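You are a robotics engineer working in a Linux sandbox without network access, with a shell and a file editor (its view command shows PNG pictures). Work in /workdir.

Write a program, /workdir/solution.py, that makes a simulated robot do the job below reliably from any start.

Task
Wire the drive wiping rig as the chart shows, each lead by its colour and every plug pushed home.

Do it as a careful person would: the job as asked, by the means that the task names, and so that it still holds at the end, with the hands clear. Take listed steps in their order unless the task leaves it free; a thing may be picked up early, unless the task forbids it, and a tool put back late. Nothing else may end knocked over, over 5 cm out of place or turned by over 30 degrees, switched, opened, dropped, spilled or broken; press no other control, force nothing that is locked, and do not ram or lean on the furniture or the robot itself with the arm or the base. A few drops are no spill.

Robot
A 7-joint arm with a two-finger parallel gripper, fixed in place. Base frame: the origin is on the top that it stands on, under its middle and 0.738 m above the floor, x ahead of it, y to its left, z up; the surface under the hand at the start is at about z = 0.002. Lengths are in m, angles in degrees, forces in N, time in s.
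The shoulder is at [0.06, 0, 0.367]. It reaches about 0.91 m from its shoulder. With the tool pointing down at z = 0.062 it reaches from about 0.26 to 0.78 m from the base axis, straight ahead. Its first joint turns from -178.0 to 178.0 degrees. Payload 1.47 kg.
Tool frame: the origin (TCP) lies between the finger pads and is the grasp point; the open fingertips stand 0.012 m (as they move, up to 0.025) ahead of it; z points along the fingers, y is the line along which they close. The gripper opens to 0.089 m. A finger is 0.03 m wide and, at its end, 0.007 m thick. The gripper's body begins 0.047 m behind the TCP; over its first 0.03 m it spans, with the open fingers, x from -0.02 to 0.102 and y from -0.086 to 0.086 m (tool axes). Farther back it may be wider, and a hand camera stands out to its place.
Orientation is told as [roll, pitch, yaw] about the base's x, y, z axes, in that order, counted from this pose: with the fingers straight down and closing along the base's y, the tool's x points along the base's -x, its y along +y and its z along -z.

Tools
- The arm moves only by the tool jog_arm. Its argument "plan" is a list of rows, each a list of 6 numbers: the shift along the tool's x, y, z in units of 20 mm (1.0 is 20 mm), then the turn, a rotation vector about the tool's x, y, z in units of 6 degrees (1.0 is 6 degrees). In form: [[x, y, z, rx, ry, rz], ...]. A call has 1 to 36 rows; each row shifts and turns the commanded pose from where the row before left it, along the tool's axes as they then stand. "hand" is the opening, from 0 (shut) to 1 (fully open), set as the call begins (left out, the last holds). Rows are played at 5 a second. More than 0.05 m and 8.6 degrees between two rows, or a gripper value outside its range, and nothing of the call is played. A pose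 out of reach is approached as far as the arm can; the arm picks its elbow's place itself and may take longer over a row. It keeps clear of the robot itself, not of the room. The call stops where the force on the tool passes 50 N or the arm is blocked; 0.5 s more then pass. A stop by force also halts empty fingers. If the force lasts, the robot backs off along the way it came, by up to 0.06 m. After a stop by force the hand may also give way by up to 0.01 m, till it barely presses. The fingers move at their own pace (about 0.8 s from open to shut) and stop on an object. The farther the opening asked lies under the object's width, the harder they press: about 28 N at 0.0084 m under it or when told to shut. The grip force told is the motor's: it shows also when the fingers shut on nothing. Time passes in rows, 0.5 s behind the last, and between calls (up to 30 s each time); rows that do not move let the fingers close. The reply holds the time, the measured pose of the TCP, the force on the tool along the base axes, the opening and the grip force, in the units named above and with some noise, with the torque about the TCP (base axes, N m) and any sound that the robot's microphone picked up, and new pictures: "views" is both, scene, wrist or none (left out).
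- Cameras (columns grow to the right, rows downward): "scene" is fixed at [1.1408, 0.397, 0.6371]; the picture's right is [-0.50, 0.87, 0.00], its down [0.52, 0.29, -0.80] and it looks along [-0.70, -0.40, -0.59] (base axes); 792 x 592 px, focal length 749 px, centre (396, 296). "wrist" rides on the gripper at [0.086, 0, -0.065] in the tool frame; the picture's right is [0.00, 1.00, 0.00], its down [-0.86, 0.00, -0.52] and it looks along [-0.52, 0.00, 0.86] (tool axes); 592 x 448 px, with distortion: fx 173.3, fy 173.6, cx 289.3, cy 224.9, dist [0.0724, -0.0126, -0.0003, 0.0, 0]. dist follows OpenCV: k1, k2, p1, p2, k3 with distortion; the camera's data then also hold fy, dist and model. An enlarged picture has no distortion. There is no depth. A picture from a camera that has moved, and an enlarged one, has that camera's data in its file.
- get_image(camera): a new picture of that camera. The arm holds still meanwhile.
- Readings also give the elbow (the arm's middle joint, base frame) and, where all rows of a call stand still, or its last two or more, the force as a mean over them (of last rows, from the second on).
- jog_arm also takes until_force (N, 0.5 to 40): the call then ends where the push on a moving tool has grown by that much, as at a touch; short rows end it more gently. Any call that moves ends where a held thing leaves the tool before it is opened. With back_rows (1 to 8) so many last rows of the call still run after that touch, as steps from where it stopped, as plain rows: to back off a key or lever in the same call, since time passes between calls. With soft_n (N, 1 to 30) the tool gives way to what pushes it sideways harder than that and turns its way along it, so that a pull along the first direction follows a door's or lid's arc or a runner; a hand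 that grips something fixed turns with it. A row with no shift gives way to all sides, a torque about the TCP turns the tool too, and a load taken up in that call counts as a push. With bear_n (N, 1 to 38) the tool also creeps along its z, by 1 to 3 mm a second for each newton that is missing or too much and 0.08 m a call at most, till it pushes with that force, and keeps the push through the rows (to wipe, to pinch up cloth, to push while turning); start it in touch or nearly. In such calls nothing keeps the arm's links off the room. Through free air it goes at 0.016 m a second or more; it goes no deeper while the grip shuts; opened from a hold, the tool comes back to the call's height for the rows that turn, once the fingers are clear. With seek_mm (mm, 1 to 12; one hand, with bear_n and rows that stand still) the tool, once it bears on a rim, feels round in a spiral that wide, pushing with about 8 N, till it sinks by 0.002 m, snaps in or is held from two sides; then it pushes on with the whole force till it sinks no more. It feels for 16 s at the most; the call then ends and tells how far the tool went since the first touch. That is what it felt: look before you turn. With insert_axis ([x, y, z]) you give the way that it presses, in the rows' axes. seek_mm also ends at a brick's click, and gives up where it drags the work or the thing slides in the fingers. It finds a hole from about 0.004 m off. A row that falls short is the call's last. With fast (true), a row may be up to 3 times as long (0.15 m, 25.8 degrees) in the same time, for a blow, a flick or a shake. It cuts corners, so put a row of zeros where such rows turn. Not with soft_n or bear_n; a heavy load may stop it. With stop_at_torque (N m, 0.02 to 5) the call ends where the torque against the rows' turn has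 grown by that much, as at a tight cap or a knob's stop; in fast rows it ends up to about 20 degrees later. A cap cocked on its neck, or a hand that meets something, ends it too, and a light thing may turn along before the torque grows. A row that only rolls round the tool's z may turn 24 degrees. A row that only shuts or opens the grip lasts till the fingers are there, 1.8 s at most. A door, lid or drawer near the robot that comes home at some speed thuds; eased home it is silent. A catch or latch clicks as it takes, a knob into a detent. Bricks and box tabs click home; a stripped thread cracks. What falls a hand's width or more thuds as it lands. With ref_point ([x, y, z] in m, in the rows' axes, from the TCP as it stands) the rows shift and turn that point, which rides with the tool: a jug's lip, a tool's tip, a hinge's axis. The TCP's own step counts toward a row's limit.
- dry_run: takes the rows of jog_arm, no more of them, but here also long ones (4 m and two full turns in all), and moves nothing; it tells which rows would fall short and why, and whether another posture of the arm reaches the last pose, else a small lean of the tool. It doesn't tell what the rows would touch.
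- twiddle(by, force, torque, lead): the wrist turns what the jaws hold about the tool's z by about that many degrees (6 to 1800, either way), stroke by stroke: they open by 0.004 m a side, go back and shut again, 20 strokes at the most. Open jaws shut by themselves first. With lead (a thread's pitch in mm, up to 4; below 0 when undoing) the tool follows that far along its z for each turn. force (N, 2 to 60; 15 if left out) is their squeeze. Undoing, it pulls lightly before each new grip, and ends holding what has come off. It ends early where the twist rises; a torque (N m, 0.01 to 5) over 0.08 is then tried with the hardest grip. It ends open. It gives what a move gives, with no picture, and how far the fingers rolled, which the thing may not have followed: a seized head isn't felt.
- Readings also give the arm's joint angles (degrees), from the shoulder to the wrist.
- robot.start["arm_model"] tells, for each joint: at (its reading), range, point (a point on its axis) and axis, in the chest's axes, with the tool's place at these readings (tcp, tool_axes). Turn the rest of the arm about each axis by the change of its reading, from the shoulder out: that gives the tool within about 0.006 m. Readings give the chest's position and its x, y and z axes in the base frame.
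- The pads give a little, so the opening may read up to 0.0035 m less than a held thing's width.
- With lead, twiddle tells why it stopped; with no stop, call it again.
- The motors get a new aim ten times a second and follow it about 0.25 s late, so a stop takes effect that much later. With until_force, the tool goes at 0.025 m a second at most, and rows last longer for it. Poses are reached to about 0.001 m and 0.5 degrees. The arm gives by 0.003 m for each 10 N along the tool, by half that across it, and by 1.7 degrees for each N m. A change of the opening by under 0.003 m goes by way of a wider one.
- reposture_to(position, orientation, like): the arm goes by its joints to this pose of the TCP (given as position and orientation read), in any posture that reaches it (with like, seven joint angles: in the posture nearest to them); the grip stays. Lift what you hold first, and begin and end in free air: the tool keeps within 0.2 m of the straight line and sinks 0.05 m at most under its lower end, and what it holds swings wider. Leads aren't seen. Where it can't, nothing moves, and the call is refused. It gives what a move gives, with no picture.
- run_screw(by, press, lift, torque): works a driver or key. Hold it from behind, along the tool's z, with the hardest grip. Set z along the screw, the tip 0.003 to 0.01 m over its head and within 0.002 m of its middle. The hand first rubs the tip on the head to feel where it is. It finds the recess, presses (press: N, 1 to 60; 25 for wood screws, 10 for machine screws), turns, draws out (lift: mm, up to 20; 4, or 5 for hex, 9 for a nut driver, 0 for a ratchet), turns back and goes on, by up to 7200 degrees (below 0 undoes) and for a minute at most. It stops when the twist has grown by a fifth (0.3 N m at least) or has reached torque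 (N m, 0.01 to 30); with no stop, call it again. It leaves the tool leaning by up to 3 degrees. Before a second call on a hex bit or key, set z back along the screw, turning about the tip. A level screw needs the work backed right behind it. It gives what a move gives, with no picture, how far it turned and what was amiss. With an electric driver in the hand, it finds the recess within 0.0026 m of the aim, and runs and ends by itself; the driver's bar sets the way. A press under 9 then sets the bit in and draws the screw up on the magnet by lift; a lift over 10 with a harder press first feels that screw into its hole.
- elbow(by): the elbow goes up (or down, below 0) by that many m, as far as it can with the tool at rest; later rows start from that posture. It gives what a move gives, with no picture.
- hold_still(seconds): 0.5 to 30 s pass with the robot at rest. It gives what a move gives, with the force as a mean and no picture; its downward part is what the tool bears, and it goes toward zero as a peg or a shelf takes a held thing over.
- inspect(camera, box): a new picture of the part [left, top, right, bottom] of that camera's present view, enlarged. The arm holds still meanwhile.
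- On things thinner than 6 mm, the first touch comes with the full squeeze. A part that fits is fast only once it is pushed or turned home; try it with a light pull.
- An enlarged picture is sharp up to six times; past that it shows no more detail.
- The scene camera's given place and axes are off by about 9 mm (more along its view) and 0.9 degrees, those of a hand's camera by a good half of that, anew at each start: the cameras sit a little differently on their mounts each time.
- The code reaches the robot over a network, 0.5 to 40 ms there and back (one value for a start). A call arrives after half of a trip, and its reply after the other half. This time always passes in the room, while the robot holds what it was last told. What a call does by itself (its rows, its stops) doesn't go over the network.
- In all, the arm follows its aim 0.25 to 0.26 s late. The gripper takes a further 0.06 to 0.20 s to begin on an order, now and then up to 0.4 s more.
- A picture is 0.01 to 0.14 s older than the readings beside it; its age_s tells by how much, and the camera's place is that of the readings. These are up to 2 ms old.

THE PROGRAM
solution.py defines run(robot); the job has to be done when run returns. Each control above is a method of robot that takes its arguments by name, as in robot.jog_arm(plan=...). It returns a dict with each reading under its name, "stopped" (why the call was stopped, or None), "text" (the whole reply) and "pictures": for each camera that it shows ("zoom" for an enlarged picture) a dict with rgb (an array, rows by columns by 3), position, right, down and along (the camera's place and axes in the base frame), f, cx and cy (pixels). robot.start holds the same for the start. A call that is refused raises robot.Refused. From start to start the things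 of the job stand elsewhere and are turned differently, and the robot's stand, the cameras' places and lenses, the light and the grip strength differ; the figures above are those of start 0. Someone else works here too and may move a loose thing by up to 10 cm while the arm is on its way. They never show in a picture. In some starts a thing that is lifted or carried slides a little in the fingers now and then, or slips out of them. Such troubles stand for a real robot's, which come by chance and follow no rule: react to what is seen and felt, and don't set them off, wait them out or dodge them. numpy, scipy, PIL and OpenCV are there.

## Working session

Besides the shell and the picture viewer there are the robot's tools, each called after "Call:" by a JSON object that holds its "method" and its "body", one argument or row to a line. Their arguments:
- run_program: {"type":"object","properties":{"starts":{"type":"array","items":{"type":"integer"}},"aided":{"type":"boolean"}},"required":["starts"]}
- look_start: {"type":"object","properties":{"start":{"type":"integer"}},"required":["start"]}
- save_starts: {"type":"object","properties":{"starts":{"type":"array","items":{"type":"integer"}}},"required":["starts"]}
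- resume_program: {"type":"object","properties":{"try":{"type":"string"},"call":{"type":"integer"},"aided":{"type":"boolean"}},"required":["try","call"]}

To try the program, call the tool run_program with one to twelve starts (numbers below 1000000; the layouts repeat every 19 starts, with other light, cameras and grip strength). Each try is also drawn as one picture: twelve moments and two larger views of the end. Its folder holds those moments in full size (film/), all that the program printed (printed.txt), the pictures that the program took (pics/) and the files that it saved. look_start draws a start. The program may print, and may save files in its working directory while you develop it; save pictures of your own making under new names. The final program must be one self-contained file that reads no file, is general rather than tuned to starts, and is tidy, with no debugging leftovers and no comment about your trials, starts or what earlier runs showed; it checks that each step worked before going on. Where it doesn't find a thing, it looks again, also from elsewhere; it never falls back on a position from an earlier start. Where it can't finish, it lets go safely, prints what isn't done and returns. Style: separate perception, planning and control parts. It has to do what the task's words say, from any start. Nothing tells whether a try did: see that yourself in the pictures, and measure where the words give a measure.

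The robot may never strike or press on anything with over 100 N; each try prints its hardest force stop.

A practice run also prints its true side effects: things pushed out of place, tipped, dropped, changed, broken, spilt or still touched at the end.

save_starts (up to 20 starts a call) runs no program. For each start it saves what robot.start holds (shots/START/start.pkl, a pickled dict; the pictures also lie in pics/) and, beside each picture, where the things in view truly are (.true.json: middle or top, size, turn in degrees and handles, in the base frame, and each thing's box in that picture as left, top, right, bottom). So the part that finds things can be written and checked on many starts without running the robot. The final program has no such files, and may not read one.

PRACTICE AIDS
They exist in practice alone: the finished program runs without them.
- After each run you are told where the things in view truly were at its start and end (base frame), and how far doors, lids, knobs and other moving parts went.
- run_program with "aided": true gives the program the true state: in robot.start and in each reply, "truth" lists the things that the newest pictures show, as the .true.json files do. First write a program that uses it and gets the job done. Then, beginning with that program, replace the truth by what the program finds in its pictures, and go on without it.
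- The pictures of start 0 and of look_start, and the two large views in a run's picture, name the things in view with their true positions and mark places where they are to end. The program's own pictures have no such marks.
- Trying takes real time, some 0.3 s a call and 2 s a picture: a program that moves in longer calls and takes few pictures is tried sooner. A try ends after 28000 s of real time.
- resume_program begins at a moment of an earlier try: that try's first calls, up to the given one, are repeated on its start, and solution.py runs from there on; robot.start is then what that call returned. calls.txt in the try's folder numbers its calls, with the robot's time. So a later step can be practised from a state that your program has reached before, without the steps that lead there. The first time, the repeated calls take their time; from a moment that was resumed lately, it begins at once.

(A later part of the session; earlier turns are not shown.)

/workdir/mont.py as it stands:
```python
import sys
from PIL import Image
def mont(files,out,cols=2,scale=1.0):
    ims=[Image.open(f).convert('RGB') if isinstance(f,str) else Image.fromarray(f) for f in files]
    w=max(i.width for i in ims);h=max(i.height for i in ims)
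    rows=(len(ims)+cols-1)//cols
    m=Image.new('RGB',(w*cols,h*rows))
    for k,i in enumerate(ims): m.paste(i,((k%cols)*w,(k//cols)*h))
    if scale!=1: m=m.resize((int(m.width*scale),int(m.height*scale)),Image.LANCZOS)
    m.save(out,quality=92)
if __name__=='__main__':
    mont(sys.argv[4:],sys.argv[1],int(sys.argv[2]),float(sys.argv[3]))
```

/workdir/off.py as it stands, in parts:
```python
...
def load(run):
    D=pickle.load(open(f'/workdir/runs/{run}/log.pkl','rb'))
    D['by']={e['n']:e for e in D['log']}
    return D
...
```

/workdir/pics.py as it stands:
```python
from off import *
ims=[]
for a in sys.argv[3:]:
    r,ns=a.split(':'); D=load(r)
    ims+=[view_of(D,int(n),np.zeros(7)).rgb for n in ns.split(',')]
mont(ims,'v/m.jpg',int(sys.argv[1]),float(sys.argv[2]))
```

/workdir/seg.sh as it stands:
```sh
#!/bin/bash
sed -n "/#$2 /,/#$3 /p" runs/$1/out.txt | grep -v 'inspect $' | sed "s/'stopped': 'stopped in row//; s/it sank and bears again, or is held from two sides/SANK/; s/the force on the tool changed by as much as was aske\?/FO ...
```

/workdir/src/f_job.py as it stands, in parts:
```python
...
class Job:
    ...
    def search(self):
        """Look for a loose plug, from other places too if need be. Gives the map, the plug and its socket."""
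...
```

```bash
cd /workdir && ./seg.sh 026_start570179 100 130; cat off.py | head -60; cat src/z_dev.py
```

```text
 #100 travel/come_down t165 p[232.6 105.4 45.5] o[0.0, -0.2, -124.6] F[-0.4 0.3 -0.7] g24.7 
sight white [231.1 103.5 10.1] h-125 pitch0.0 roll0 a1.00
 #102 settle/line_up t166 p[233.3 106.5 45.4] o[0.1, -0.2, -124.6] F[ 1. -0.8 -0.7] g24.7 
 #103 grasp/pick_up t168 p[233.4 106.3 29.5] o[0.0, -0.2, -124.6] F[-0.2 -0.1 0.4] g24.7 
 #104 grasp/pick_up t169 p[233.4 106.3 29.4] o[0.0, -0.2, -124.6] F[0.1 0.3 0.1] g15.3 
grip True 15.3
 #105 travel/carry t176 p[258.2 15.4 87.5] o[-6.1, -0.1, -90.1] F[-0.1 0.6 0.3] g15.3 
 #106 travel/carry t180 p[258.6 -21.3 57.4] o[-6.1, -0.1, -90.1] F[-0.8 0.1 -0.3] g15.3 
expected white [256.5 -24.9 38.2] h-90 pitch-0.1 roll-6 a0.00
held white [255.5 -25.3 38.2] h-90 pitch1.2 roll-6 a0.76
 #108 settle/insert t181 p[257.1 -29.6 58.2] o[-6.1, -0.1, -90.1] F[ 0.3 -0.2 0.5] g15.3 
 #109 settle/insert t182 p[258.8 -30.5 58.1] o[-6.1, -0.1, -90.1] F[-0.1 0.1 0.5] g15.3 
 #110 push_home/insert t186 p[259.2 -47.8 58.1] o[-6.1, 0.6, -89.8] F[ 0.5 7.6 -0.3] g14.6 { 3: the force on the tool passed its limit at 50 N (the ', 'went': [0.0005, -0.0133, -0.0018], 'stops so far': '1, the hardest at 50 N'}
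pushed white [257.2 -51.2 38.8] h-90 pitch-0.8 roll-6 a-4.23
 #111 push_home/insert t187 p[259.2 -47.8 58.1] o[-6.1, 0.6, -89.9] F[ 1.4 1.3 -5.5] g14.6 { 5: FORCE', 'stops so far': '1, the hardest at 50 N'}
NO SNAP
 #112 back_out/insert t189 p[259.2 -28.2 58.6] o[-6.2, 0.6, -89.8] F[-0.6 -0.4 -1. ] g14.6 {'stops so far': '1, the hardest at 50 N'}
 #113 settle/back_out t190 p[257.9 -21.4 57. ] o[-6.0, -0.4, -89.8] F[ 0. -0.3 0.4] g14.6 {'stops so far': '1, the hardest at 50 N'}
expected white [255.9 -25.1 37.8] h-90 pitch0.2 roll-6 a0.00
held white [255.2 -18.1 36.7] h-90 pitch2.6 roll-6 a0.81
 #115 settle/insert t191 p[257.6 -30. 58.3] o[-6.0, -0.4, -89.9] F[ 0.6 -0.2 -0.3] g14.6 {'stops so far': '1, the hardest at 50 N'}
 #116 settle/insert t192 p[257.2 -30. 57.1] o[-6.0, -0.4, -89.8] F[-0.1 -0.1 -1. ] g14.6 {'stops so far': '1, the hardest at 50 N'}
 #117 settle/insert t193 p[258.7 -30. 58. ] o[-6.0, -0.4, -89.8] F[-0.6 0.4 -0.3] g14.6 {'stops so far': '1, the hardest at 50 N'}
 #118 push_home/insert t197 p[259.1 -47.8 57. ] o[-6.1, 0.6, -89.6] F[ 0.7 5.4 -1.8] g14.6 { 3: SANK; ', 'went': [0.0004, -0.0074, -0.0024], 'stops so far': '1, the hardest at 50 N'}
pushed white [257.1 -51.2 37.7] h-90 pitch-0.8 roll-6 a-4.24
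 #119 push_home/insert t198 p[259. -47.7 57.3] o[-6.0, 1.0, -89.5] F[-1.4 1.3 0.7] g14.6 { 3: FORCE', 'stops so far': '1, the hardest at 50 N'}
NO SNAP
 #120 back_out/insert t200 p[258. -27.1 57.1] o[-6.2, 0.5, -89.5] F[-0.6 -0.9 -0.9] g14.6 {'stops so far': '1, the hardest at 50 N'}
 #121 settle/back_out t201 p[257.5 -21. 57. ] o[-6.0, -0.5, -90.1] F[ 0.1 0.2 -0.6] g14.6 {'stops so far': '1, the hardest at 50 N'}
 #122 travel/carry t208 p[259.5 69.5 44.2] o[0.1, -0.2, -115.1] F[-0.3 0.1 -0.4] g15.2 {'stops so far': '1, the hardest at 50 N'}
 #123 lay_down/wire t210 p[258.4 70. 36. ] o[0.1, -0.1, -115.1] F[-0.2 0.3 0.7] g14.7 { 4: FORCE', 'stops so far': '1, the hardest at 50 N'}
 #124 let_go/lay_down t211 p[258.4 69.9 36. ] o[0.1, -0.1, -115.1] F[0.2 0.1 0.2] g24.9 {'stops so far': '1, the hardest at 50 N'}
 #125 rise/let_go t212 p[258.2 70.6 87.4] o[0.1, -0.1, -115.1] F[-0.3 -0.5 0. ] g24.9 {'stops so far': '1, the hardest at 50 N'}
 #126 travel/survey t215 p[336.6 71. 236.1] o[-0.2, -0.1, -90.0] F[-0.2 -0.5 -0.1] g29.7 {'stops so far': '1, the hardest at 50 N'}
 #128 travel/survey t218 p[636.1 70.4 235. ] o[-0.3, -0.2, -90.0] F[ 0.1 0. -0.7] g29.7 {'stops so far': '1, the hardest at 50 N'}
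 costs [('b', 1, (0.34)), ('b', 6, (0.35)), ('g', 7, (0.07)), ('g', 8, (0.28)), ('w', 0, (0.13)), ('y', 3, (0.11)), ('y', 9, (0.1))]
STEP green 7 [319. -38. 10.] phi 34.0
 #130 travel/pick_up t222 p[788. -90.6 107.6] o[-0.2, -20.0, -56.0] F[ 0.3 -0.6 1. ] g27.7 {'stops so far': '1, the hardest at 50 N'}
import pickle,glob,sys,time,os
from mont import mont
for f in sorted(glob.glob('/workdir/src/[a-e]_*.py')): exec(open(f).read())
def load(run):
    D=pickle.load(open(f'/workdir/runs/{run}/log.pkl','rb'))
    D['by']={e['n']:e for e in D['log']}
    return D
def view_of(D,n,mount=None):
    p=dict(list(D['by'][n]['r']['pictures'].values())[0]); p['rgb']=cv2.imdecode(p['png'],1)
    return View(p,D['notes']['mount'] if mount is None else mount)
KIND=dict(red='power',yellow='power',white='power',green='data',blue='data')
PAINT=dict(red=(255,0,0),yellow=(255,220,0),green=(0,200,0),blue=(40,90,255),white=(255,255,255))
def paint(b,plugs=()):
    im=np.zeros(b.detail.shape+(3,),np.uint8); im[b.detail>0]=70
    for c,m in b.masks.items(): im[m]=PAINT[c]
    for p in plugs:
        r0,c0=b.cells(p.place); r1,c1=b.cells(p.place+0.035*p.axes[:,0]); cv2.arrowedLine(im,(int(c0),int(r0)),(int(c1),int(r1)),(255,0,255),1,tipLength=.2)
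    return im[::-1].copy()


class _Spy:
    def __init__(s, robot):
        import sys, time
        sys.stdout = open('out.txt', 'w', buffering=1)
        s._r = robot; s.start = robot.start; s.Refused = robot.Refused; s.log = []; s.t0 = time.time(); s.n = 0; s.truth = robot.start.get('truth')
        globals()['SPY'] = s
    def __getattr__(s, name):
        import time, inspect
        def call(**kw):
            s.n += 1
            who = '/'.join([f.function for f in inspect.stack(0)[1:5] if f.function not in ('move', 'look', 'run', '_run', 'shift')][:2])
            r = getattr(s._r, name)(**kw)
            if r.get('pictures') and 'truth' in r: s.truth = r['truth']
            s.log.append(dict(n=s.n, who=who, name=name, kw=kw, r=dict(r, pictures={k: {a: b for a, b in v.items() if a != 'rgb'} for k, v in (r.get('pictures') or {}).items()})))
            for k, v in (r.get('pictures') or {}).items():
                s.log[-1]['r']['pictures'][k]['png'] = cv2.imencode('.png', np.ascontiguousarray(v['rgb']))[1]
            if 'position' in r:
                ex = {k: (v[:70] if isinstance(v, str) else v) for k, v in r.items() if v is not None and not k.startswith('stopped in') and k not in ('text', 'pictures', 'truth', 't', 'position', 'orientation', 'contact_force', 'moment', 'finger_gap', 'gripper_force', 'joint angles', 'elbow', 'chest position', 'chest axes', "joints allow a turn about the tool's z of", 'mean force')}
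                print(f"  #{s.n} {who} t{r['t']:.0f} p{np.round(np.array(r['position'])*1000,1)} o{r['orientation']} F{np.round(r.get('mean force', r['contact_force']),1)} g{r['finger_gap']*1000:.1f} j{r['joint angles'][2]:.0f},{r['joint angles'][6]:.0f}", ex or '')
            else:
                print(f"  #{s.n} {who} {name}", r['text'][:150] if name == 'dry_run' else '')
            return r
        return call


def dev_plug(tag, p, a):
    msg = f'{tag} {p.colour} {(p.place*1000).round(1)} h{np.degrees(p.heading):.0f} pitch{np.degrees(np.arcsin(p.axes[2,0])):.1f} roll{np.degrees(p.roll):.0f} a{a:.2f}'
    T = [t for t in (SPY.truth or []) if t['name'] == p.colour + ' lead plug']
    if T and tag != 'pushed':
        c = p.place + p.axes[:, 0] * (0.005 if p.kind == 'power' else 0.0045)
        t = min(T, key=lambda t: np.linalg.norm(t['centre'] - c))
        msg += f" | err {((c - t['centre']) @ turn(UP, p.heading) * 1000).round(1)} h{t['yaw'] + 90} tilt{t['tilt']}"
    print(msg)
PAINT = dict(red=(255,0,0), yellow=(255,220,0), green=(0,200,0), blue=(40,90,255), white=(255,255,255))
def dev_bench(b, choice):
    im = np.zeros(b.detail.shape + (3,), np.uint8); im[b.detail > 0] = 70
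    for c, m in b.masks.items(): im[m] = PAINT[c]
    for p in list(b.rig.seated.values()) + ([choice[0]] if choice else []):
        r0, c0 = b.cells(p.place); r1, c1 = b.cells(p.place + 0.035 * p.axes[:, 0]); cv2.arrowedLine(im, (int(c0), int(r0)), (int(c1), int(r1)), (255, 0, 255), 2, tipLength=.2)
    im = im[:540][::-1, :, ::-1].copy(); cv2.putText(im, str(SPY.n), (400, 500), 0, 1.5, (255, 255, 255), 2)
    cv2.imwrite(f'map_{SPY.n:03d}.png', im)
    if choice: print('STEP', choice[0].colour, choice[1], (b.rig.local(choice[0].place) * 1000).round(), 'phi', np.degrees(wrap(choice[0].heading - b.rig.heading)).round())
_run = run
NOTES = {}
def run(robot):
    import pickle, time, sys, traceback
    out = sys.stdout
    spy = _Spy(robot)
    try:
        _run(spy)
    except BaseException:
        traceback.print_exc(file=sys.stdout); raise
    finally:
        print('real time', round(time.time() - spy.t0))
        pickle.dump(dict(log=spy.log, notes=NOTES), open('log.pkl', 'wb'))
```

```bash
cd /workdir && cat > t16.py <<'E'
from off import *
for run,ns in (('026_start570179',(106,109,110,111,118,119)),('026_start570079',(232,234,235,236,237,238))):
    D=load(run)
    for n in ns:
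        e=D['by'][n]
        print(run,n,{k:v for k,v in e['kw'].items() if k!='plan'},len(e['kw'].get('plan',[])))
        print('   ',e['r']['text'].replace('\n',' | ')[:1000])
E
python3 t16.py; python3 pics.py 2 0.8 026_start570179:107,114
```

```text
026_start570179 106 {'until_force': 7} 6
    t: 179.8 | position: [0.2586, -0.0213, 0.0574] | orientation: [-6.1, -0.1, -90.1] | contact_force: [-0.8, 0.1, -0.3] | moment: [0.0, -0.03, -0.01] | finger_gap: 0.0153 | gripper_force: 27.5 | joint angles: [13.2, 5.3, -14.3, 175.7, 11.7, 5.3, -102.7] | elbow: [0.1392, 0.0061, 0.6564] | joints allow a turn about the tool's z of: [320.0, -130.0] | chest position: [0.0001, 0.0, 0.367] | chest axes: [[1.0, 0.0, 0.0], [0.0, 1.0, 0.0], [0.0, 0.0, 1.0]]
026_start570179 109 {} 2
    t: 181.7 | position: [0.2588, -0.0305, 0.0581] | orientation: [-6.1, -0.1, -90.1] | contact_force: [-0.1, 0.1, 0.5] | moment: [-0.05, -0.02, -0.02] | finger_gap: 0.0153 | gripper_force: 27.9 | joint angles: [12.8, 5.1, -16.8, 175.6, 9.7, 5.6, -103.7] | elbow: [0.1381, 0.0025, 0.6521] | joints allow a turn about the tool's z of: [320.0, -130.0] | chest position: [0.0001, 0.0, 0.367] | chest axes: [[1.0, 0.0, 0.0], [0.0, 1.0, 0.0], [0.0, 0.0, 1.0]]
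026_start570179 110 {'bear_n': 17, 'seek_mm': 5, 'insert_axis': [-0.9999980482653779, 0.0011061264134362425, 0.0016370552197729155], 'ref_point': [-0.029587411846060778, 0.0, 0.019444501886291907]} 3
    t: 185.9 | position: [0.2592, -0.0478, 0.0581] | orientation: [-6.1, 0.6, -89.8] | contact_force: [-0.1, 0.9, -1.7] | mean force: [0.47, 7.65, -0.26] | moment: [0.0, -0.07, -0.09] | finger_gap: 0.0146 | gripper_force: 27.8 | joint angles: [10.5, 5.6, -18.2, 174.7, 14.0, 6.3, -111.9] | elbow: [0.1409, -0.0023, 0.6543] | joints allow a turn about the tool's z of: [330.0, -120.0] | the tool went since the first touch: [0.0005, -0.0133, -0.0018] | chest position: [0.0001, 0.0, 0.367] | chest axes: [[1.0, 0.0, 0.0], [0.0, 1.0, 0.0], [0.0, 0.0, 1.0]] | stops so far: 1, the hardest at 50 N | stopped in row 3: the force on the tool passed its limit at 50 N (the readings are from after the stop); the commanded pose is now the measured one
026_start570179 111 {'until_force': 24} 18
    t: 187.4 | position: [0.2592, -0.0478, 0.0581] | orientation: [-6.1, 0.6, -89.9] | contact_force: [1.4, 1.3, -5.5] | moment: [0.21, -0.03, -0.02] | finger_gap: 0.0146 | gripper_force: 28.2 | joint angles: [10.3, 5.6, -18.1, 174.7, 13.8, 6.4, -111.8] | elbow: [0.1409, -0.0023, 0.6543] | joints allow a turn about the tool's z of: [330.0, -120.0] | chest position: [0.0001, 0.0, 0.367] | chest axes: [[1.0, 0.0, 0.0], [0.0, 1.0, 0.0], [0.0, 0.0, 1.0]] | stops so far: 1, the hardest at 50 N | stopped in row 5: the force on the tool changed by as much as was asked; the commanded pose now lies on the row's line, as far along as the tool got
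026_start570179 118 {'bear_n': 17, 'seek_mm': 5, 'insert_axis': [-0.9999663425327354, -0.003556726315623164, 0.007393476828927111], 'ref_point': [-0.029587411846060778, 0.0, 0.019444501886291907]} 3
    t: 197.0 | position: [0.2591, -0.0478, 0.057] | orientation: [-6.1, 0.6, -89.6] | contact_force: [1.8, 3.1, -6.2] | mean force: [0.69, 5.35, -1.78] | moment: [0.23, -0.08, 0.0] | finger_gap: 0.0146 | gripper_force: 27.5 | joint angles: [10.3, 6.0, -17.3, 174.6, 15.8, 6.0, -113.3] | elbow: [0.1421, -0.0019, 0.6542] | joints allow a turn about the tool's z of: [330.0, -120.0] | the tool went since the first touch: [0.0004, -0.0074, -0.0024] | chest position: [0.0001, 0.0, 0.367] | chest axes: [[1.0, 0.0, 0.0], [0.0, 1.0, 0.0], [0.0, 0.0, 1.0]] | stops so far: 1, the hardest at 50 N | stopped in row 3: it sank and bears again, or is held from two sides; the commanded pose is now the measured one
026_start570179 119 {'until_force': 24} 18
    t: 198.2 | position: [0.259, -0.0477, 0.0573] | orientation: [-6.0, 1.0, -89.5] | contact_force: [-1.4, 1.3, 0.7] | moment: [-0.01, 0.06, 0.02] | finger_gap: 0.0146 | gripper_force: 28.0 | joint angles: [8.7, 5.9, -15.7, 174.6, 16.9, 6.1, -114.6] | elbow: [0.1424, -0.0031, 0.654] | joints allow a turn about the tool's z of: [330.0, -120.0] | chest position: [0.0001, 0.0, 0.367] | chest axes: [[1.0, 0.0, 0.0], [0.0, 1.0, 0.0], [0.0, 0.0, 1.0]] | stops so far: 1, the hardest at 50 N | stopped in row 3: the force on the tool changed by as much as was asked; the commanded pose now lies on the row's line, as far along as the tool got
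026_start570079 232 {'until_force': 7} 5
    t: 413.7 | position: [0.2596, -0.0212, 0.0575] | orientation: [-6.1, 0.0, -89.6] | contact_force: [-0.8, 1.1, -1.0] | moment: [0.02, -0.02, -0.02] | finger_gap: 0.0152 | gripper_force: 26.8 | joint angles: [12.1, 5.3, -13.5, 175.5, 11.1, 5.6, -102.8] | elbow: [0.1394, 0.0044, 0.6555] | joints allow a turn about the tool's z of: [320.0, -130.0] | chest position: [0.0001, -0.0, 0.3669] | chest axes: [[1.0, 0.0, 0.0], [0.0, 1.0, 0.0], [0.0, 0.0, 1.0]]
026_start570079 234 {} 2
    t: 414.7 | position: [0.2585, -0.03, 0.0573] | orientation: [-6.1, 0.0, -89.7] | contact_force: [-0.6, -0.8, -0.3] | moment: [0.01, -0.02, 0.01] | finger_gap: 0.0152 | gripper_force: 27.1 | joint angles: [10.8, 5.5, -14.7, 175.5, 10.2, 5.4, -104.4] | elbow: [0.1438, 0.0, 0.6526] | joints allow a turn about the tool's z of: [320.0, -130.0] | chest position: [0.0001, -0.0, 0.3669] | chest axes: [[1.0, 0.0, 0.0], [0.0, 1.0, 0.0], [0.0, 0.0, 1.0]]
026_start570079 235 {'bear_n': 17, 'seek_mm': 5, 'insert_axis': [-0.9999918354001551, -0.004018052214159877, 0.0004294059073551772], 'ref_point': [-0.0298267308582101, 0.0, 0.019639754270882652]} 3
    t: 419.9 | position: [0.2587, -0.0475, 0.0558] | orientation: [-6.4, 1.3, -89.4] | contact_force: [3.8, 0.9, -8.8] | mean force: [0.58, 7.92, -1.44] | moment: [0.21, -0.09, 0.05] | finger_gap: 0.0152 | gripper_force: 27.0 | joint angles: [4.9, 6.4, -12.5, 174.2, 16.0, 6.3, -114.4] | elbow: [0.1453, -0.0032, 0.6512] | joints allow a turn about the tool's z of: [330.0, -120.0] | the tool went since the first touch: [-0.0002, -0.0112, -0.0035] | chest position: [0.0001, -0.0, 0.3669] | chest axes: [[1.0, 0.0, -0.0001], [0.0, 1.0, 0.0], [0.0001, 0.0, 1.0]] | heard: snap | stops so far: 1, the hardest at 50 N | stopped in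 row 3: the force on the tool passed its limit at 50 N (the readings are from after the stop); the commanded pose is now the measured one
026_start570079 236 {'hand': 0.25842696629213485} 2
    t: 422.3 | position: [0.2587, -0.0475, 0.0558] | orientation: [-6.4, 1.3, -89.4] | contact_force: [0.8, 0.5, 0.0] | mean force: [0.26, 0.2, -0.75] | moment: [0.0, 0.0, 0.02] | finger_gap: 0.0228 | gripper_force: 0.0 | joint angles: [4.7, 6.4, -12.3, 174.2, 16.2, 6.3, -114.5] | elbow: [0.1453, -0.0032, 0.6512] | joints allow a turn about the tool's z of: [330.0, -120.0] | chest position: [0.0001, -0.0, 0.3669] | chest axes: [[1.0, 0.0, 0.0], [0.0, 1.0, 0.0], [0.0, 0.0, 1.0]] | stops so far: 1, the hardest at 50 N
026_start570079 237 {} 2
    t: 423.1 | position: [0.2578, -0.0475, 0.0575] | orientation: [-6.4, 1.3, -89.5] | contact_force: [-0.2, 0.0, 0.3] | moment: [-0.03, -0.02, 0.0] | finger_gap: 0.0228 | gripper_force: 0.1 | joint angles: [5.8, 5.7, -13.9, 174.5, 14.7, 6.7, -113.5] | elbow: [0.1395, -0.0032, 0.656] | joints allow a turn about the tool's z of: [330.0, -120.0] | chest position: [0.0001, -0.0, 0.3669] | chest axes: [[1.0, 0.0, 0.0], [0.0, 1.0, 0.0], [0.0, 0.0, 1.0]] | stops so far: 2, the hardest at 50 N | stopped in row 2: the force on the tool passed its limit at 50 N (the readings are from after the stop); the commanded pose is now the measured one
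026_start570079 238 {'hand': 1.0} 6
    t: 424.9 | position: [0.3102, -0.0633, 0.1151] | orientation: [-0.3, -0.1, -89.8] | contact_force: [-0.7, -0.1, -0.4] | moment: [-0.01, 0.01, 0.02] | finger_gap: 0.0891 | gripper_force: 0.1 | joint angles: [10.2, -10.2, -29.1, 171.1, -16.2, 18.7, -93.4] | elbow: [0.0579, -0.0255, 0.666] | joints allow a turn about the tool's z of: [290.0, -120.0] | chest position: [0.0001, -0.0, 0.3669] | chest axes: [[1.0, 0.0, 0.0], [0.0, 1.0, 0.0], [0.0, 0.0, 1.0]] | stops so far: 2, the hardest at 50 N
```

View /workdir/v/m.jpg

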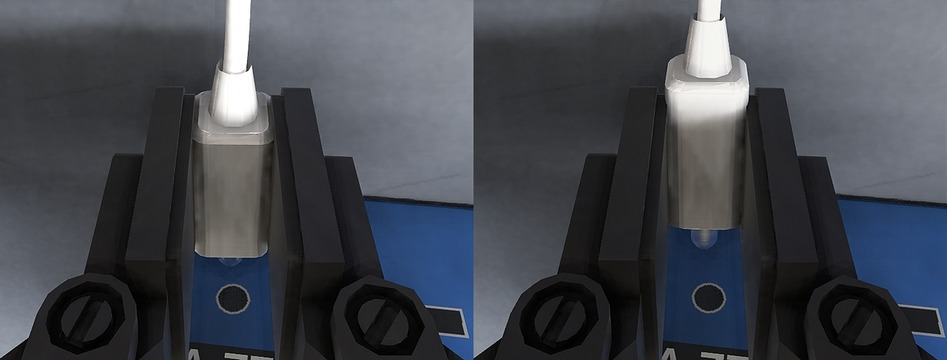

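```bash
cd /workdir && cat > t16.py <<'E'
from off import *
import re
rows=[]
for d in sorted(glob.glob('runs/02[26]_*')):
    run=os.path.basename(d)
    D=load(run)
    L=open(d+'/out.txt').read().split('\n')
    out=[]
    for i,l in enumerate(L):
        if l.startswith('pushed'):
            n=int(re.search(r'#(\d+)',L[i-1]).group(1))
            a=float(l.split(' a')[-1]); r=D['by'][n]['r']
            out.append(f"{l.split()[1][0]}{a:.1f}{'' if 'snap' in str(r.get('heard')) else '!'}")
            gf=r['gripper_force']
    print(run,int(run.split('start')[1])%19,gf,' '.join(out))
E
python3 t16.py; ./seg.sh 026_start570179 262 290
```

```text
022_start380000 0 27.9 r-1.0 r-0.3 w-0.1 y-0.3 y-0.7 g-1.9 g-0.2 w-0.7 b0.1 b-0.2
022_start380020 1 27.7 r-0.1 r0.3 b-0.1 y-0.8 y-0.0 b-2.2 g-1.8 g-0.8 w0.3 w-0.4
022_start380040 2 27.7 g0.4 g-0.0 w0.5 w-0.1 b-0.1 b0.2 r-0.1 r-0.3 y0.1 y-0.3
022_start380060 3 28.0 r0.1 r-0.4 g0.2 g-0.1 y0.2 y-0.1 b-1.5 b0.2 w-0.5 w-1.5 w1.5
022_start380080 4 20.2 r-0.5 r-0.2 b-0.1 y-0.6 y0.1 b-0.5 g0.1 g-0.1 w1.9! w0.3
022_start380100 5 22.6 r-0.6 r-0.4 w-0.6 b-0.2 b-0.5 w-0.6 y-0.1 y-0.3 g-0.9 g-0.8
022_start380120 6 28.5 r0.1 r-0.5 w-0.0 w-0.3 b-0.5 b-0.1 g-0.6 g0.1 y-0.6 y0.8
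022_start380140 7 27.9 r0.2 r-0.3 w-0.1 g0.2 w0.2 b-0.6 b0.1 g-0.8 y3.0! y2.7! y-0.6 y0.4
022_start380160 8 27.7 r0.4 r-0.4 w-0.4 w-0.5 g-0.1 b-0.7 b-0.3 g-1.5 y-0.2 y-0.3
022_start380320 16 20.7 r-0.2 r-0.3 y-0.2 b-0.4 y-0.4 b-0.3 g-0.0 g-0.1 w0.1 w-0.4
022_start380340 17 27.8 r0.1 r0.3 b0.0 b-0.4 w0.1 w-0.1 y-0.7 y0.1 g-0.6 g-0.3
022_start380360 18 27.8 y0.0 y-0.3 r-0.1 r-0.2 g0.2 g-0.2 b-0.1 w1.1 b-0.0 w-0.1
026_start570060 3 26.0 r-0.6 r-0.1 g-0.7 g0.4 y0.3 y-0.2 b-0.8 b0.0 w-0.7 w-1.8
026_start570079 3 27.0 r-0.4 r0.3 g0.2 g0.6 y-0.8 y0.2 b0.1 b-0.3 w-0.6 w-3.8 w0.4
026_start570098 3 27.4 r-0.6 r-0.2 g-0.3 g-2.0 y-0.5 y-0.0 b-0.7 b0.2 w-0.2 w-0.0
026_start570160 8 27.9 r-0.3 r0.3 g0.0 w-0.5 w-0.4 b-0.5 b0.0 g-0.2 y0.8 y-0.7
026_start570179 8 28.0 r-0.4 r-0.0 w-0.6 w-4.2! w-4.2! g-0.0 g0.4 y0.6 y-0.0 w-0.7 b3.4! b2.9! b0.7 b-0.5
026_start570180 9 27.6 r0.3 r0.1 w-0.5 w-0.4 b0.2 b-0.5 y0.0 g-0.5 y-0.2 g-0.1
026_start570200 10 25.3 r-1.1 r-1.2 w0.0 w-0.4 b-0.2 y-1.8 y-1.7 b0.2 g0.0 g0.6
026_start570220 11 27.7 b0.5 r0.4 r0.8 b0.7 w0.6 w-0.0 g0.1 g-1.1 y0.4 y0.2
026_start570240 12 27.7 r-0.3 r-0.8 g-0.6 g-0.3 b-0.4 b-0.0 w-0.8 w-0.5 y-0.2 y-0.4
026_start570260 13 23.5 b-0.3 r0.5 r-0.3 y0.2 g0.4 g0.3 b0.3 y-0.2 w-0.0 w-0.1
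026_start570280 14 25.3 r-0.4 r0.1 w-0.0 w-0.8 b-0.4 y-0.4 y-1.4 b-0.1 g-0.4 g-0.3
026_start570300 15 27.3 r-0.5 r-0.0 w-0.5 w-0.1 b-0.3 b-0.4 g0.2 g-0.0 y-0.1 y-0.7
 #262 rise/let_go t458 p[260.1 -44.3 88.3] o[-8.9, 0.9, -89.9] F[-0.5 -1.3 -0.9] g22.8 {'stops so far': '1, the hardest at 50 N'}
 #263 rise/straighten_up t460 p[260.1 -44. 200.1] o[-8.8, 0.9, -90.0] F[-0.3 -0.1 -0.6] g22.8 {'stops so far': '1, the hardest at 50 N'}
 #264 straighten_up/survey t462 p[426.1 88. 359.3] o[-9.0, 0.7, -89.9] F[-0.1 0.5 0. ] g22.8 {'stops so far': '1, the hardest at 50 N'}
 #265 take_posture/straighten_up t466 p[426.1 86.7 360. ] o[0.1, 0.0, -90.0] F[0.7 0.3 0.4] g22.8 {'stops so far': '1, the hardest at 50 N'}
 #266 travel/survey t468 p[336.9 69.9 236. ] o[0.0, 0.0, -90.1] F[-1. 0. -0.4] g29.9 {'stops so far': '1, the hardest at 50 N'}
 #268 travel/survey t471 p[636.8 69.2 235.5] o[-0.1, 0.0, -90.1] F[-0.3 0. -0.4] g29.9 {'stops so far': '1, the hardest at 50 N'}
 costs [('b', 1, (0.09)), ('b', 6, (0.1))]
STEP blue 1 [-168. 91. 10.] phi 34.0
 #270 travel/pick_up t475 p[304.8 32.2 105.1] o[0.0, -0.2, -56.0] F[ 0.1 0.3 -0.3] g27.8 {'stops so far': '1, the hardest at 50 N'}
sight blue [308.1 28.6 10.1] h-54 pitch0.0 roll-0 a1.00
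 #272 travel/come_down t476 p[306.2 31.4 45.3] o[0.1, 0.3, -53.7] F[-1.1 0.4 -0.1] g27.8 {'stops so far': '1, the hardest at 50 N'}
sight blue [308.3 28.5 10.1] h-54 pitch0.0 roll0 a1.00
 #274 settle/line_up t478 p[305.5 32.6 44.5] o[-0.1, 0.0, -53.6] F[0.3 0.3 0.2] g27.8 {'stops so far': '1, the hardest at 50 N'}
 #275 grasp/pick_up t479 p[306. 32.3 29. ] o[0.0, 0.0, -53.6] F[ 0.2 -0.4 0.3] g27.8 {'stops so far': '1, the hardest at 50 N'}
 #276 grasp/pick_up t481 p[306. 32.3 29.1] o[0.0, 0.0, -53.6] F[ 0.1 0.1 -0.1] g18.1 {'stops so far': '1, the hardest at 50 N'}
grip True 18.1
 #277 travel/carry t483 p[300.8 17.4 87.6] o[-0.2, 0.1, -89.7] F[-0.2 -0.7 -0.1] g18.1 {'stops so far': '1, the hardest at 50 N'}
 #278 travel/carry t485 p[299.7 -20.3 56.9] o[-0.1, -0.2, -90.1] F[-0.7 -0.3 -0.2] g18.1 {'stops so far': '1, the hardest at 50 N'}
expected blue [299.7 -24.7 37.9] h-90 pitch0.2 roll-0 a0.00
held blue [299.1 -22.4 35.9] h-90 pitch1.9 roll-0 a0.82
 #280 settle/insert t486 p[299.5 -29.5 57.5] o[-0.1, -0.1, -90.1] F[-0.6 0.6 0. ] g18.1 {'stops so far': '1, the hardest at 50 N'}
 #281 settle/insert t487 p[300.4 -29.1 57.3] o[-0.1, -0.1, -90.1] F[-0.7 0.2 0.2] g18.1 {'stops so far': '1, the hardest at 50 N'}
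 #282 push_home/insert t495 p[300.8 -39.6 57.4] o[-0.5, 1.2, -89.6] F[ 0.5 7.7 -0.1] g18.1 { 3: SANK; ', 'went': [0.0002, -0.0023, 0.0002], 'stops so far': '1, the hardest at 50 N'}
pushed blue [300.7 -43.6 38.3] h-90 pitch-1.2 roll-0 a3.42
NO SNAP
 #283 back_out/insert t496 p[300.4 -19.9 57.8] o[-0.5, 1.0, -89.6] F[-0.1 -0.1 -0.6] g18.1 {'stops so far': '1, the hardest at 50 N'}
 #284 settle/back_out t498 p[300.7 -20.8 57.7] o[0.2, 0.1, -90.1] F[0.5 0.6 0. ] g18.1 {'stops so far': '1, the hardest at 50 N'}
expected blue [300.8 -25.1 38.7] h-90 pitch-0.1 roll0 a0.00
held blue [300.1 -22.5 36.6] h-90 pitch1.5 roll0 a0.68
 #286 settle/insert t498 p[300.4 -29.3 57.9] o[0.2, 0.1, -90.1] F[ 0.5 1.4 -1.1] g18.1 {'stops so far': '1, the hardest at 50 N'}
 #287 push_home/insert t505 p[300.9 -40. 58.5] o[-0.2, 0.9, -89.6] F[ 0.1 8.7 -1. ] g18.1 { 3: SANK; ', 'went': [0.001, -0.004, 0.0014], 'stops so far': '1, the hardest at 50 N'}
pushed blue [300.9 -44.1 39.4] h-90 pitch-0.9 roll-0 a2.92
NO SNAP
 #288 back_out/insert t507 p[300.1 -20.2 58.1] o[-0.2, 0.8, -89.5] F[-0.3 -0.5 0.3] g18.1 {'stops so far': '1, the hardest at 50 N'}
 #289 settle/back_out t508 p[299.9 -20.8 57.3] o[-0.1, 0.1, -89.8] F[ 0. -0.2 -0.6] g18.1 {'stops so far': '1, the hardest at 50 N'}
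 #290 travel/carry t510 p[317.1 31.8 44.2] o[0.0, 0.1, -89.9] F[-0.1 -0.8 0.4] g18.1 {'stops so far': '1, the hardest at 50 N'}
```

```bash
cd /workdir && grep -n -B8 -A12 'NO SNAP' runs/022_start380140/out.txt | cut -c1-260 | head -50; python3 pics.py 3 0.7 026_start570179:279,285,301 ; ./seg.sh 026_start570179 296 312
```

```text
269-  #190 travel/carry t304 p[ 278.8 -371.5   57.6] o[0.0, -14.7, -135.1] F[-0.5 -0.1  0. ] g15.5 j18,-53 
270-  #191 sight_held/insert inspect 
271-expected yellow [ 272.  -378.3   37.3] h-135 pitch0.3 roll0 a0.00
272-held yellow [ 272.7 -377.4   38.1] h-135 pitch1.3 roll-0 a0.67
273-  #192 settle/insert t305 p[ 272.2 -376.    58.7] o[0.0, -14.7, -135.1] F[0.6 0.2 0.2] g15.5 j17,-54 
274-  #193 settle/insert t306 p[ 271.8 -377.    58.6] o[-0.2, -14.2, -134.5] F[ 0.9 -0.6 -0.1] g15.5 j18,-55 
275-  #194 push_home/insert t315 p[ 264.6 -383.7   54.8] o[-0.5, -13.5, -133.7] F[ 6.4  5.9 -1.5] g14.7 j17,-58 {'stopped': 'stopped in row 3: it sank and bears again, or is held from two sides; ', 'the tool went since the first touch': [-0.0029, -0.0029, -0.0
276-pushed yellow [ 258.1 -390.2   34.3] h-134 pitch-0.9 roll-0 a3.05
277:NO SNAP
278-  #195 back_out/insert t317 p[ 279.5 -369.6   55.2] o[-0.5, -13.6, -133.7] F[-0.3  0.3 -0.4] g14.7 j17,-56 
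279-  #196 settle/back_out t318 p[ 278.8 -370.2   57.6] o[-0.1, -14.5, -134.8] F[-0.8  0.1 -0.1] g14.7 j17,-54 
280-  #197 sight_held/insert inspect 
281-expected yellow [ 272.  -377.    37.3] h-135 pitch0.1 roll-0 a0.00
282-held yellow [ 273.9 -375.    37.8] h-135 pitch2.6 roll-0 a0.69
283-  #198 settle/insert t319 p[ 271.8 -377.1   58.8] o[-0.1, -14.5, -134.8] F[-0.7  0.1 -0.5] g14.7 j16,-55 
284-  #199 settle/insert t320 p[ 271.8 -377.    58.7] o[-0.1, -14.4, -134.8] F[-0.2  0.7 -0.8] g14.7 j16,-55 
285-  #200 push_home/insert t327 p[ 264.5 -384.1   55.8] o[-0.1, -13.4, -134.5] F[ 6.2  5.8 -2.2] g14.7 j16,-58 {'stopped': 'stopped in row 3: it sank and bears again, or is held from two sides; ', 'the tool went since the first touch': [-0.0033, -0.0031, -0.0
286-pushed yellow [ 258.  -390.6   35.3] h-135 pitch-1.0 roll-0 a2.73
287-  #201 push_home/insert t330 p[ 261.8 -386.8   56.8] o[-0.1, -12.5, -134.0] F[ 0.9 -0.1  0. ] g15.1 j16,-60 {'stopped': 'stopped in row 12: the force on the tool changed by as much as was ask', 'heard': 'snap'}
288-  #202 let_go/push_home t331 p[ 261.6 -386.6   56.5] o[-0.2, -13.7, -134.5] F[-0.1 -0.3 -0.1] g22.8 j15,-58 
289-  #203 rise/let_go t332 p[ 260.9 -387.1   87.6] o[-0.2, -13.7, -134.5] F[ 1.1 -0.1  0.6] g22.8 j18,-64 
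 #296 travel/survey t519 p[635.8 69.3 237.3] o[-0.1, 0.0, -89.9] F[ 0.9 -0.4 -0.9] g29.6 {'stops so far': '1, the hardest at 50 N'}
 costs [('b', 1, (0.24)), ('b', 6, (0.1))]
STEP blue 6 [-107. 135. 10.] phi 38.0
 #298 travel/pick_up t522 p[367.3 77.2 103.1] o[0.0, -0.4, -52.2] F[-0.4 0.2 1.7] g27.6 {'stops so far': '1, the hardest at 50 N'}
sight blue [369.4 73.4 10.1] h-53 pitch0.0 roll0 a0.86
sweep [-0. 24. 0.]
 #300 travel/come_down t524 p[386.4 91.6 79.4] o[-0.1, -0.2, -53.1] F[-0.2 -0.7 0.4] g0.2 {'stops so far': '1, the hardest at 50 N'}
 #301 come_down/pick_up t528 p[367.4 76.6 44.4] o[-0.1, -0.2, -53.1] F[ 0.3 -0.2 -0.3] g0.2 {'stops so far': '1, the hardest at 50 N'}
 #302 come_down/pick_up t529 p[367.4 76.7 44.4] o[-0.1, -0.2, -53.1] F[ 0.2 0.2 -0.1] g22.9 {'stops so far': '1, the hardest at 50 N'}
sight blue [369.6 73.9 10.1] h-54 pitch0.0 roll0 a1.00
 #304 settle/line_up t530 p[367.5 76.6 44.4] o[0.2, 0.3, -53.6] F[-0.5 -0.3 -0.1] g22.9 {'stops so far': '1, the hardest at 50 N'}
 #305 grasp/pick_up t532 p[366.6 76.5 32.7] o[0.1, 0.3, -53.6] F[-0.7 -0.3 -0.2] g22.9 {'stops so far': '1, the hardest at 50 N'}
 #306 grasp/pick_up t533 p[366.6 76.7 32.7] o[-0.1, -0.2, -53.6] F[ 0. -0.2 0.2] g18.1 {'stops so far': '1, the hardest at 50 N'}
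grip True 18.1
 #307 pick_up/wire t537 p[346.1 104.7 36.7] o[-0.1, -0.2, -53.6] F[ 0.7 0.5 -0.1] g18.1 {'stops so far': '1, the hardest at 50 N'}
 #308 travel/carry t540 p[544.1 16.2 88.4] o[0.0, -0.2, -90.4] F[-0.2 0.6 -0.5] g18.1 {'stops so far': '1, the hardest at 50 N'}
 #309 travel/carry t541 p[544.7 -21.8 61.8] o[0.0, -0.1, -90.3] F[-1. 0. -1.1] g18.1 {'stops so far': '1, the hardest at 50 N'}
expected blue [544.7 -25.8 39.2] h-90 pitch-0.1 roll0 a0.00
held blue [544.1 -26.1 39.7] h-90 pitch-0.0 roll-0 a0.94
 #311 settle/insert t542 p[544.7 -29.9 61.7] o[0.0, -0.2, -89.8] F[ 0.2 -0.5 -0.4] g18.1 {'stops so far': '1, the hardest at 50 N'}
 #312 push_home/insert t546 p[544.8 -42.8 61.4] o[-0.1, 0.7, -89.2] F[-0.1 6.8 -0.7] g18.1 { 3: SANK; ', 'went': [0.0005, -0.0067, 0.0002], 'heard': 'snap', 'stops so far': '1, the hardest at 50 N'}Traceback (most recent call last):
  File "/workdir/pics.py", line 5, in <module>
    ims+=[view_of(D,int(n),np.zeros(7)).rgb for n in ns.split(',')]
          ~~~~~~~^^^^^^^^^^^^^^^^^^^^^^
  File "/workdir/off.py", line 9, in view_of
    p=dict(list(D['by'][n]['r']['pictures'].values())[0]); p['rgb']=cv2.imdecode(p['png'],1)
           ~~~~~~~~~~~~~~~~~~~~~~~~~~~~~~~~~~~~~~~~~~^^^
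IndexError: list index out of range
```

```bash
cd /workdir && python3 pics.py 3 0.7 026_start570179:279,285,310 022_start380140:191,197
```

```text
(no output)
```

View /workdir/v/m.jpg

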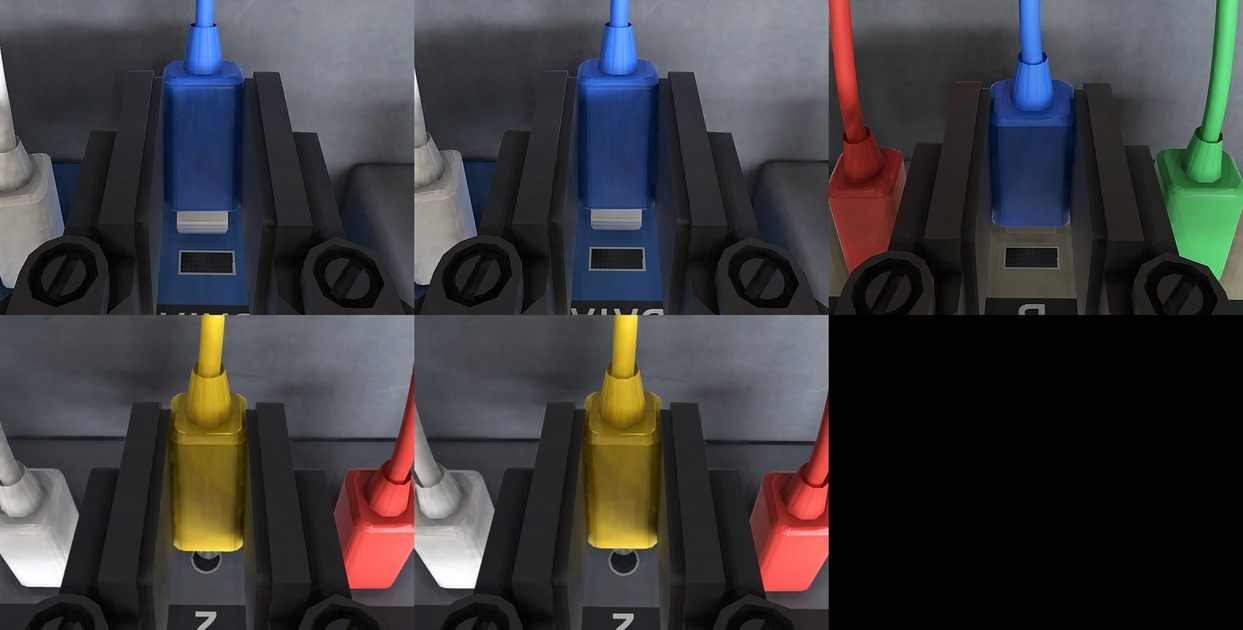

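```bash
cd /workdir && cat > t16.py <<'E'
import re,glob,os,numpy as np
tot=0;low=0
for d in sorted(glob.glob('runs/0[12]*')):
    if not os.path.exists(d+'/out.txt') or int(d[5:8])<13: continue
    L=open(d+'/out.txt').read().split('\n')
    for i,l in enumerate(L):
        if l.startswith('held') and L[i-1].startswith('expected'):
            f=lambda s:np.array(re.search(r'\[(.*)\]',s).group(1).split(),float)
            dp=f(l)-f(L[i-1]); a=float(l.split('|')[0].split(' a')[-1])
            p=lambda s:float(re.search(r'pitch(\S+)',s).group(1))
            nxt=next((k for k in range(i,min(i+8,len(L))) if L[k].startswith('pushed')),None)
            res=('snap' if 'snap' in L[nxt-1] else 'NO')+' '+L[nxt].split(' a')[-1] if nxt else L[i+1][:10]
            tot+=1; low+=a<0.85
            if np.abs(dp).max()+abs(p(l)-p(L[i-1]))*0.3>2.2 or not res.startswith('snap'): print(d[5:],L[i-2].split()[0],l.split()[1],dp.round(1),round(p(l)-p(L[i-1]),1),a,res)
print(tot,low)
E
python3 t16.py; sed -n 1,175p src/c_plug.py
```

```text
class Plug:
    """A plug's colour, kind and pose."""

    def __init__(self, colour, kind, place, axes):
        self.colour, self.kind = colour, kind
        self.place, self.axes = np.array(place, float), axes
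        self.width = PLUG_WIDTH[kind]
        self.heading = np.arctan2(axes[1, 0], axes[0, 0])
        alike = 4 if kind == "power" else 2
        self.roll = wrap(alike * np.arctan2(axes[2, 1], axes[2, 2])) / alike
        self.rolled = abs(self.roll) > np.radians(10)

    @property
    def breadth(self):
        """How wide the body is from above, rolled as it is."""
        return np.ptp(self.local(self.corners())[:, 1])

    def at(self, place, axes):
        return Plug(self.colour, self.kind, place, axes)

    def carried(self, before, after):
        """The plug as it rides with the tool from one (position, axes) pose to another."""
        change = after[1] @ before[1].T
        return self.at(after[0] + change @ (self.place - before[0]), change @ self.axes)

    def corners(self, grow=0.0):
        half = np.array([PLUG_HALF, self.width / 2, PLUG_HEIGHT / 2]) + grow
        return self.place + block(*zip(-half, half)) @ self.axes.T

    def local(self, points):
        """Points as seen from the plug: ahead of it, to its left and above it."""
        return (points - self.place) @ turn(UP, self.heading)

    def covers(self, points, grow):
        """Which points lie over or under the body and its boot."""
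        local = self.local(points)
        return ((np.abs(local[..., 0] + BOOT_LENGTH / 2) < PLUG_HALF + BOOT_LENGTH / 2 + grow)
                & (np.abs(local[..., 1]) < self.width / 2 + grow))


def colour_strength(rgb, colour):
    """High on a lead of this colour, low on the mat and on the fingers."""
    red, green, blue = np.moveaxis(np.float32(rgb), -1, 0)
    return {"red": red - np.maximum(green, blue),
            "yellow": np.minimum(red, green * 1.2) - blue,
            "green": green - np.maximum(red, blue),
            "blue": blue - np.maximum(red, green * 0.7),
            "white": np.minimum(np.minimum(red, green), blue)}[colour]


def outline(plug, view):
    """Points on the outline of a plug's rounded body as the camera sees it, and their normals."""
    cores = plug.corners(-PLUG_ROUNDING)
    cores = cores[cv2.convexHull(np.float32(view.project(cores)), returnPoints=False)[:, 0]]
    ends = np.roll(cores, -1, axis=0)
    sides = np.cross(ends - cores, cores - view.position)
    sides *= np.sign(np.sum(sides * (cores - plug.place), axis=1, keepdims=True))
    sides /= np.linalg.norm(sides, axis=1, keepdims=True) + 1e-12
    points, normals = [], []
    for core, end, side, side_before in zip(cores, ends, sides, np.roll(sides, 1, axis=0)):
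        count = max(2, int(np.linalg.norm(end - core) / 0.0016))
        points += [core + share * (end - core) for share in np.linspace(0, 1, count)]
        normals += [side] * count
        if side @ side_before < 0.7:
            for share in (0.15, 0.3, 0.7, 0.85):
                between = share * side + (1 - share) * side_before
                points.append(core)
                normals.append(between / (np.linalg.norm(between) + 1e-12))
    points, normals = np.array(points) + PLUG_ROUNDING * np.array(normals), np.array(normals)
    local = (points - plug.place) @ plug.axes
    keep = ~((local[:, 0] < -0.012) & (np.abs(local[:, 1]) < 0.0045)) & view.shows(points, 3)
    return points[keep], normals[keep]


def fit_plug(plug, views, leeway, reach=0.005):
    """Fit a plug's pose to its outline in the views.

    leeway says how far the pose may be off: three shifts and three turns in the plug's axes.
    Returns the plug and the share of its outline that is seen to lie on an edge.
    """
    leeway = np.asarray(leeway, float)
    change, fitted, agreed = np.zeros(6), plug, 0.0
    for search in (reach, reach, 0.003, 0.002, 0.0012, 0.0012):
        steps = np.arange(-search - 0.0005, search + 0.0005, 0.0001)
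        rows, offsets, contrasts = [], [], []
        for view in views:
            points, normals = outline(fitted, view)
            if len(points) < 20:
                return plug, 0.0
            profiles = colour_strength(view.sample(points[:, None] + steps[:, None] * normals[:, None]),
                                       plug.colour)
            falls = -ndimage.gaussian_filter1d(np.sqrt(np.maximum(profiles, 0) + 20), 2.5, axis=1, order=1)
            offsets.append(steps[falls.argmax(axis=1)])
            contrasts.append(falls.max(axis=1))
            rows.append(np.hstack([normals @ plug.axes, np.cross(points - fitted.place, normals) @ plug.axes]))
        rows, offsets, sharp = np.vstack(rows), np.concatenate(offsets), np.concatenate(contrasts) > 0.08
        step = np.zeros(6)
        for tolerance in (search, search / 2, search / 4, search / 4):
            weights = sharp / (1 + ((offsets - rows @ step) / tolerance) ** 2) ** 2 / 0.0005 ** 2
            step = np.linalg.solve((rows.T * weights) @ rows + np.diag(leeway ** -2),
                                   (rows.T * weights) @ offsets - change / leeway ** 2)
        change += step
        fitted = plug.at(plug.place + plug.axes @ change[:3],
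                         plug.axes @ Rotation.from_rotvec(change[3:]).as_matrix())
        on_edge = sharp & (np.abs(offsets - rows @ step) < 0.0007)
        at_ends = np.abs(rows[:, 1]) < 0.7
        agreed = (on_edge.mean() + on_edge[at_ends].sum() / max(at_ends.sum(), 1)) / 2
    return fitted, agreed


def fit_flat_plug(plug, view, table_z):
    """Fit a loose plug as lying flat on the table, or with one end raised if the view clearly shows that."""
    free, agreed = fit_plug(plug, [view], (0.01, 0.01, 0.004, 0.01, 0.08, 0.3))
    likely = free if agreed > 0.8 else plug
    flat = plug.at(np.r_[likely.place[:2], table_z + PLUG_HEIGHT / 2], turn(UP, likely.heading))
    if np.abs(flat.corners() - likely.corners()).max() < 0.0028:
        flat, flat_agreed = fit_plug(flat, [view], (0.01, 0.01, 1e-5, 1e-4, 1e-4, 0.3), reach=0.0035)
        if flat_agreed > agreed - 0.15:
            return flat, flat_agreed
    return free, agreed


def resting(plug, view, table_z):
    """A plug moved along the line of sight to where it rests on the table."""
    sight = view.position - plug.place
    lift = table_z + PLUG_ROUNDING - plug.corners(-PLUG_ROUNDING)[:, 2].min()
    return plug.at(plug.place + lift * sight / sight[2], plug.axes)


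def fit_rolled_plug(plug, view, table_z):
    """Fit a loose plug that its cable holds up on an edge or on its side."""
    guesses = [plug.at(plug.place, Rotation.from_euler("xyz", angles).as_matrix())
               for angles in block(np.radians((-60, -30, 0, 30, 60, 90)), np.radians((0, 15)), (plug.heading,))]
    fitted, agreed = max((fit_plug(resting(guess, view, table_z), [view], (0.01, 0.01, 0.002, 0.2, 0.12, 0.3))
                          for guess in guesses), key=lambda fit: fit[1])
    return resting(fitted, view, table_z), agreed


def fit_lying_plug(plug, view, table_z):
    """Fit a loose plug, however it lies. Returns it and the share of its outline that is seen."""
    level = plug.at(plug.place, plug.axes @ turn([1, 0, 0], -plug.roll))
    fitted, agreed = fit_flat_plug(level, view, table_z)
    if agreed < 0.85 or plug.rolled:
        rolled, rolled_agreed = fit_rolled_plug(plug, view, table_z)
        if rolled_agreed > (agreed if plug.rolled else max(0.75, agreed + 0.15)):
            return rolled, rolled_agreed
    return fitted, agreed


def disc(radius):
    return cv2.getStructuringElement(cv2.MORPH_ELLIPSE, (2 * radius + 1, 2 * radius + 1))


class Bench:
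    """A map of the leads on the bench as seen from above, a millimetre to the cell."""

    LOW = np.array([-0.46, -0.18])
    SIZE = (960, 620)

    def __init__(self, rig):
        self.rig = rig
        s, d = np.meshgrid(*(low + np.arange(size) / 1000 for low, size in zip(self.LOW, self.SIZE)))
        self.points = rig.point(s, d, rig.table_z + PLUG_HEIGHT / 2)
        self.on_mat = (np.abs(s) < 0.34) & (d > 0.0) & (d < 0.28)
        self.masks = {colour: np.zeros(s.shape, bool) for colour in COLOURS}
        self.detail = np.zeros(s.shape)
        self.seen_from = np.zeros(self.points.shape)

    def cells(self, points):
        """Row and column indices of base-frame points."""
        flat = np.rint((self.rig.local(points)[..., :2] - self.LOW) * 1000).astype(int)
        flat = np.clip(flat, 0, np.array(self.SIZE) - 1)
        return flat[..., 1], flat[..., 0]

    def _open_to(self, view):Traceback (most recent call last):
  File "/workdir/t16.py", line 9, in <module>
    dp=f(l)-f(L[i-1]); a=float(l.split('|')[0].split(' a')[-1])
       ~^^^
  File "/workdir/t16.py", line 8, in <lambda>
    f=lambda s:np.array(re.search(r'\[(.*)\]',s).group(1).split(),float)
               ~~~~~~~~^^^^^^^^^^^^^^^^^^^^^^^^^^^^^^^^^^^^^^^^^^^^^^^^^
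ValueError: could not convert string to float: '37.4]'
```

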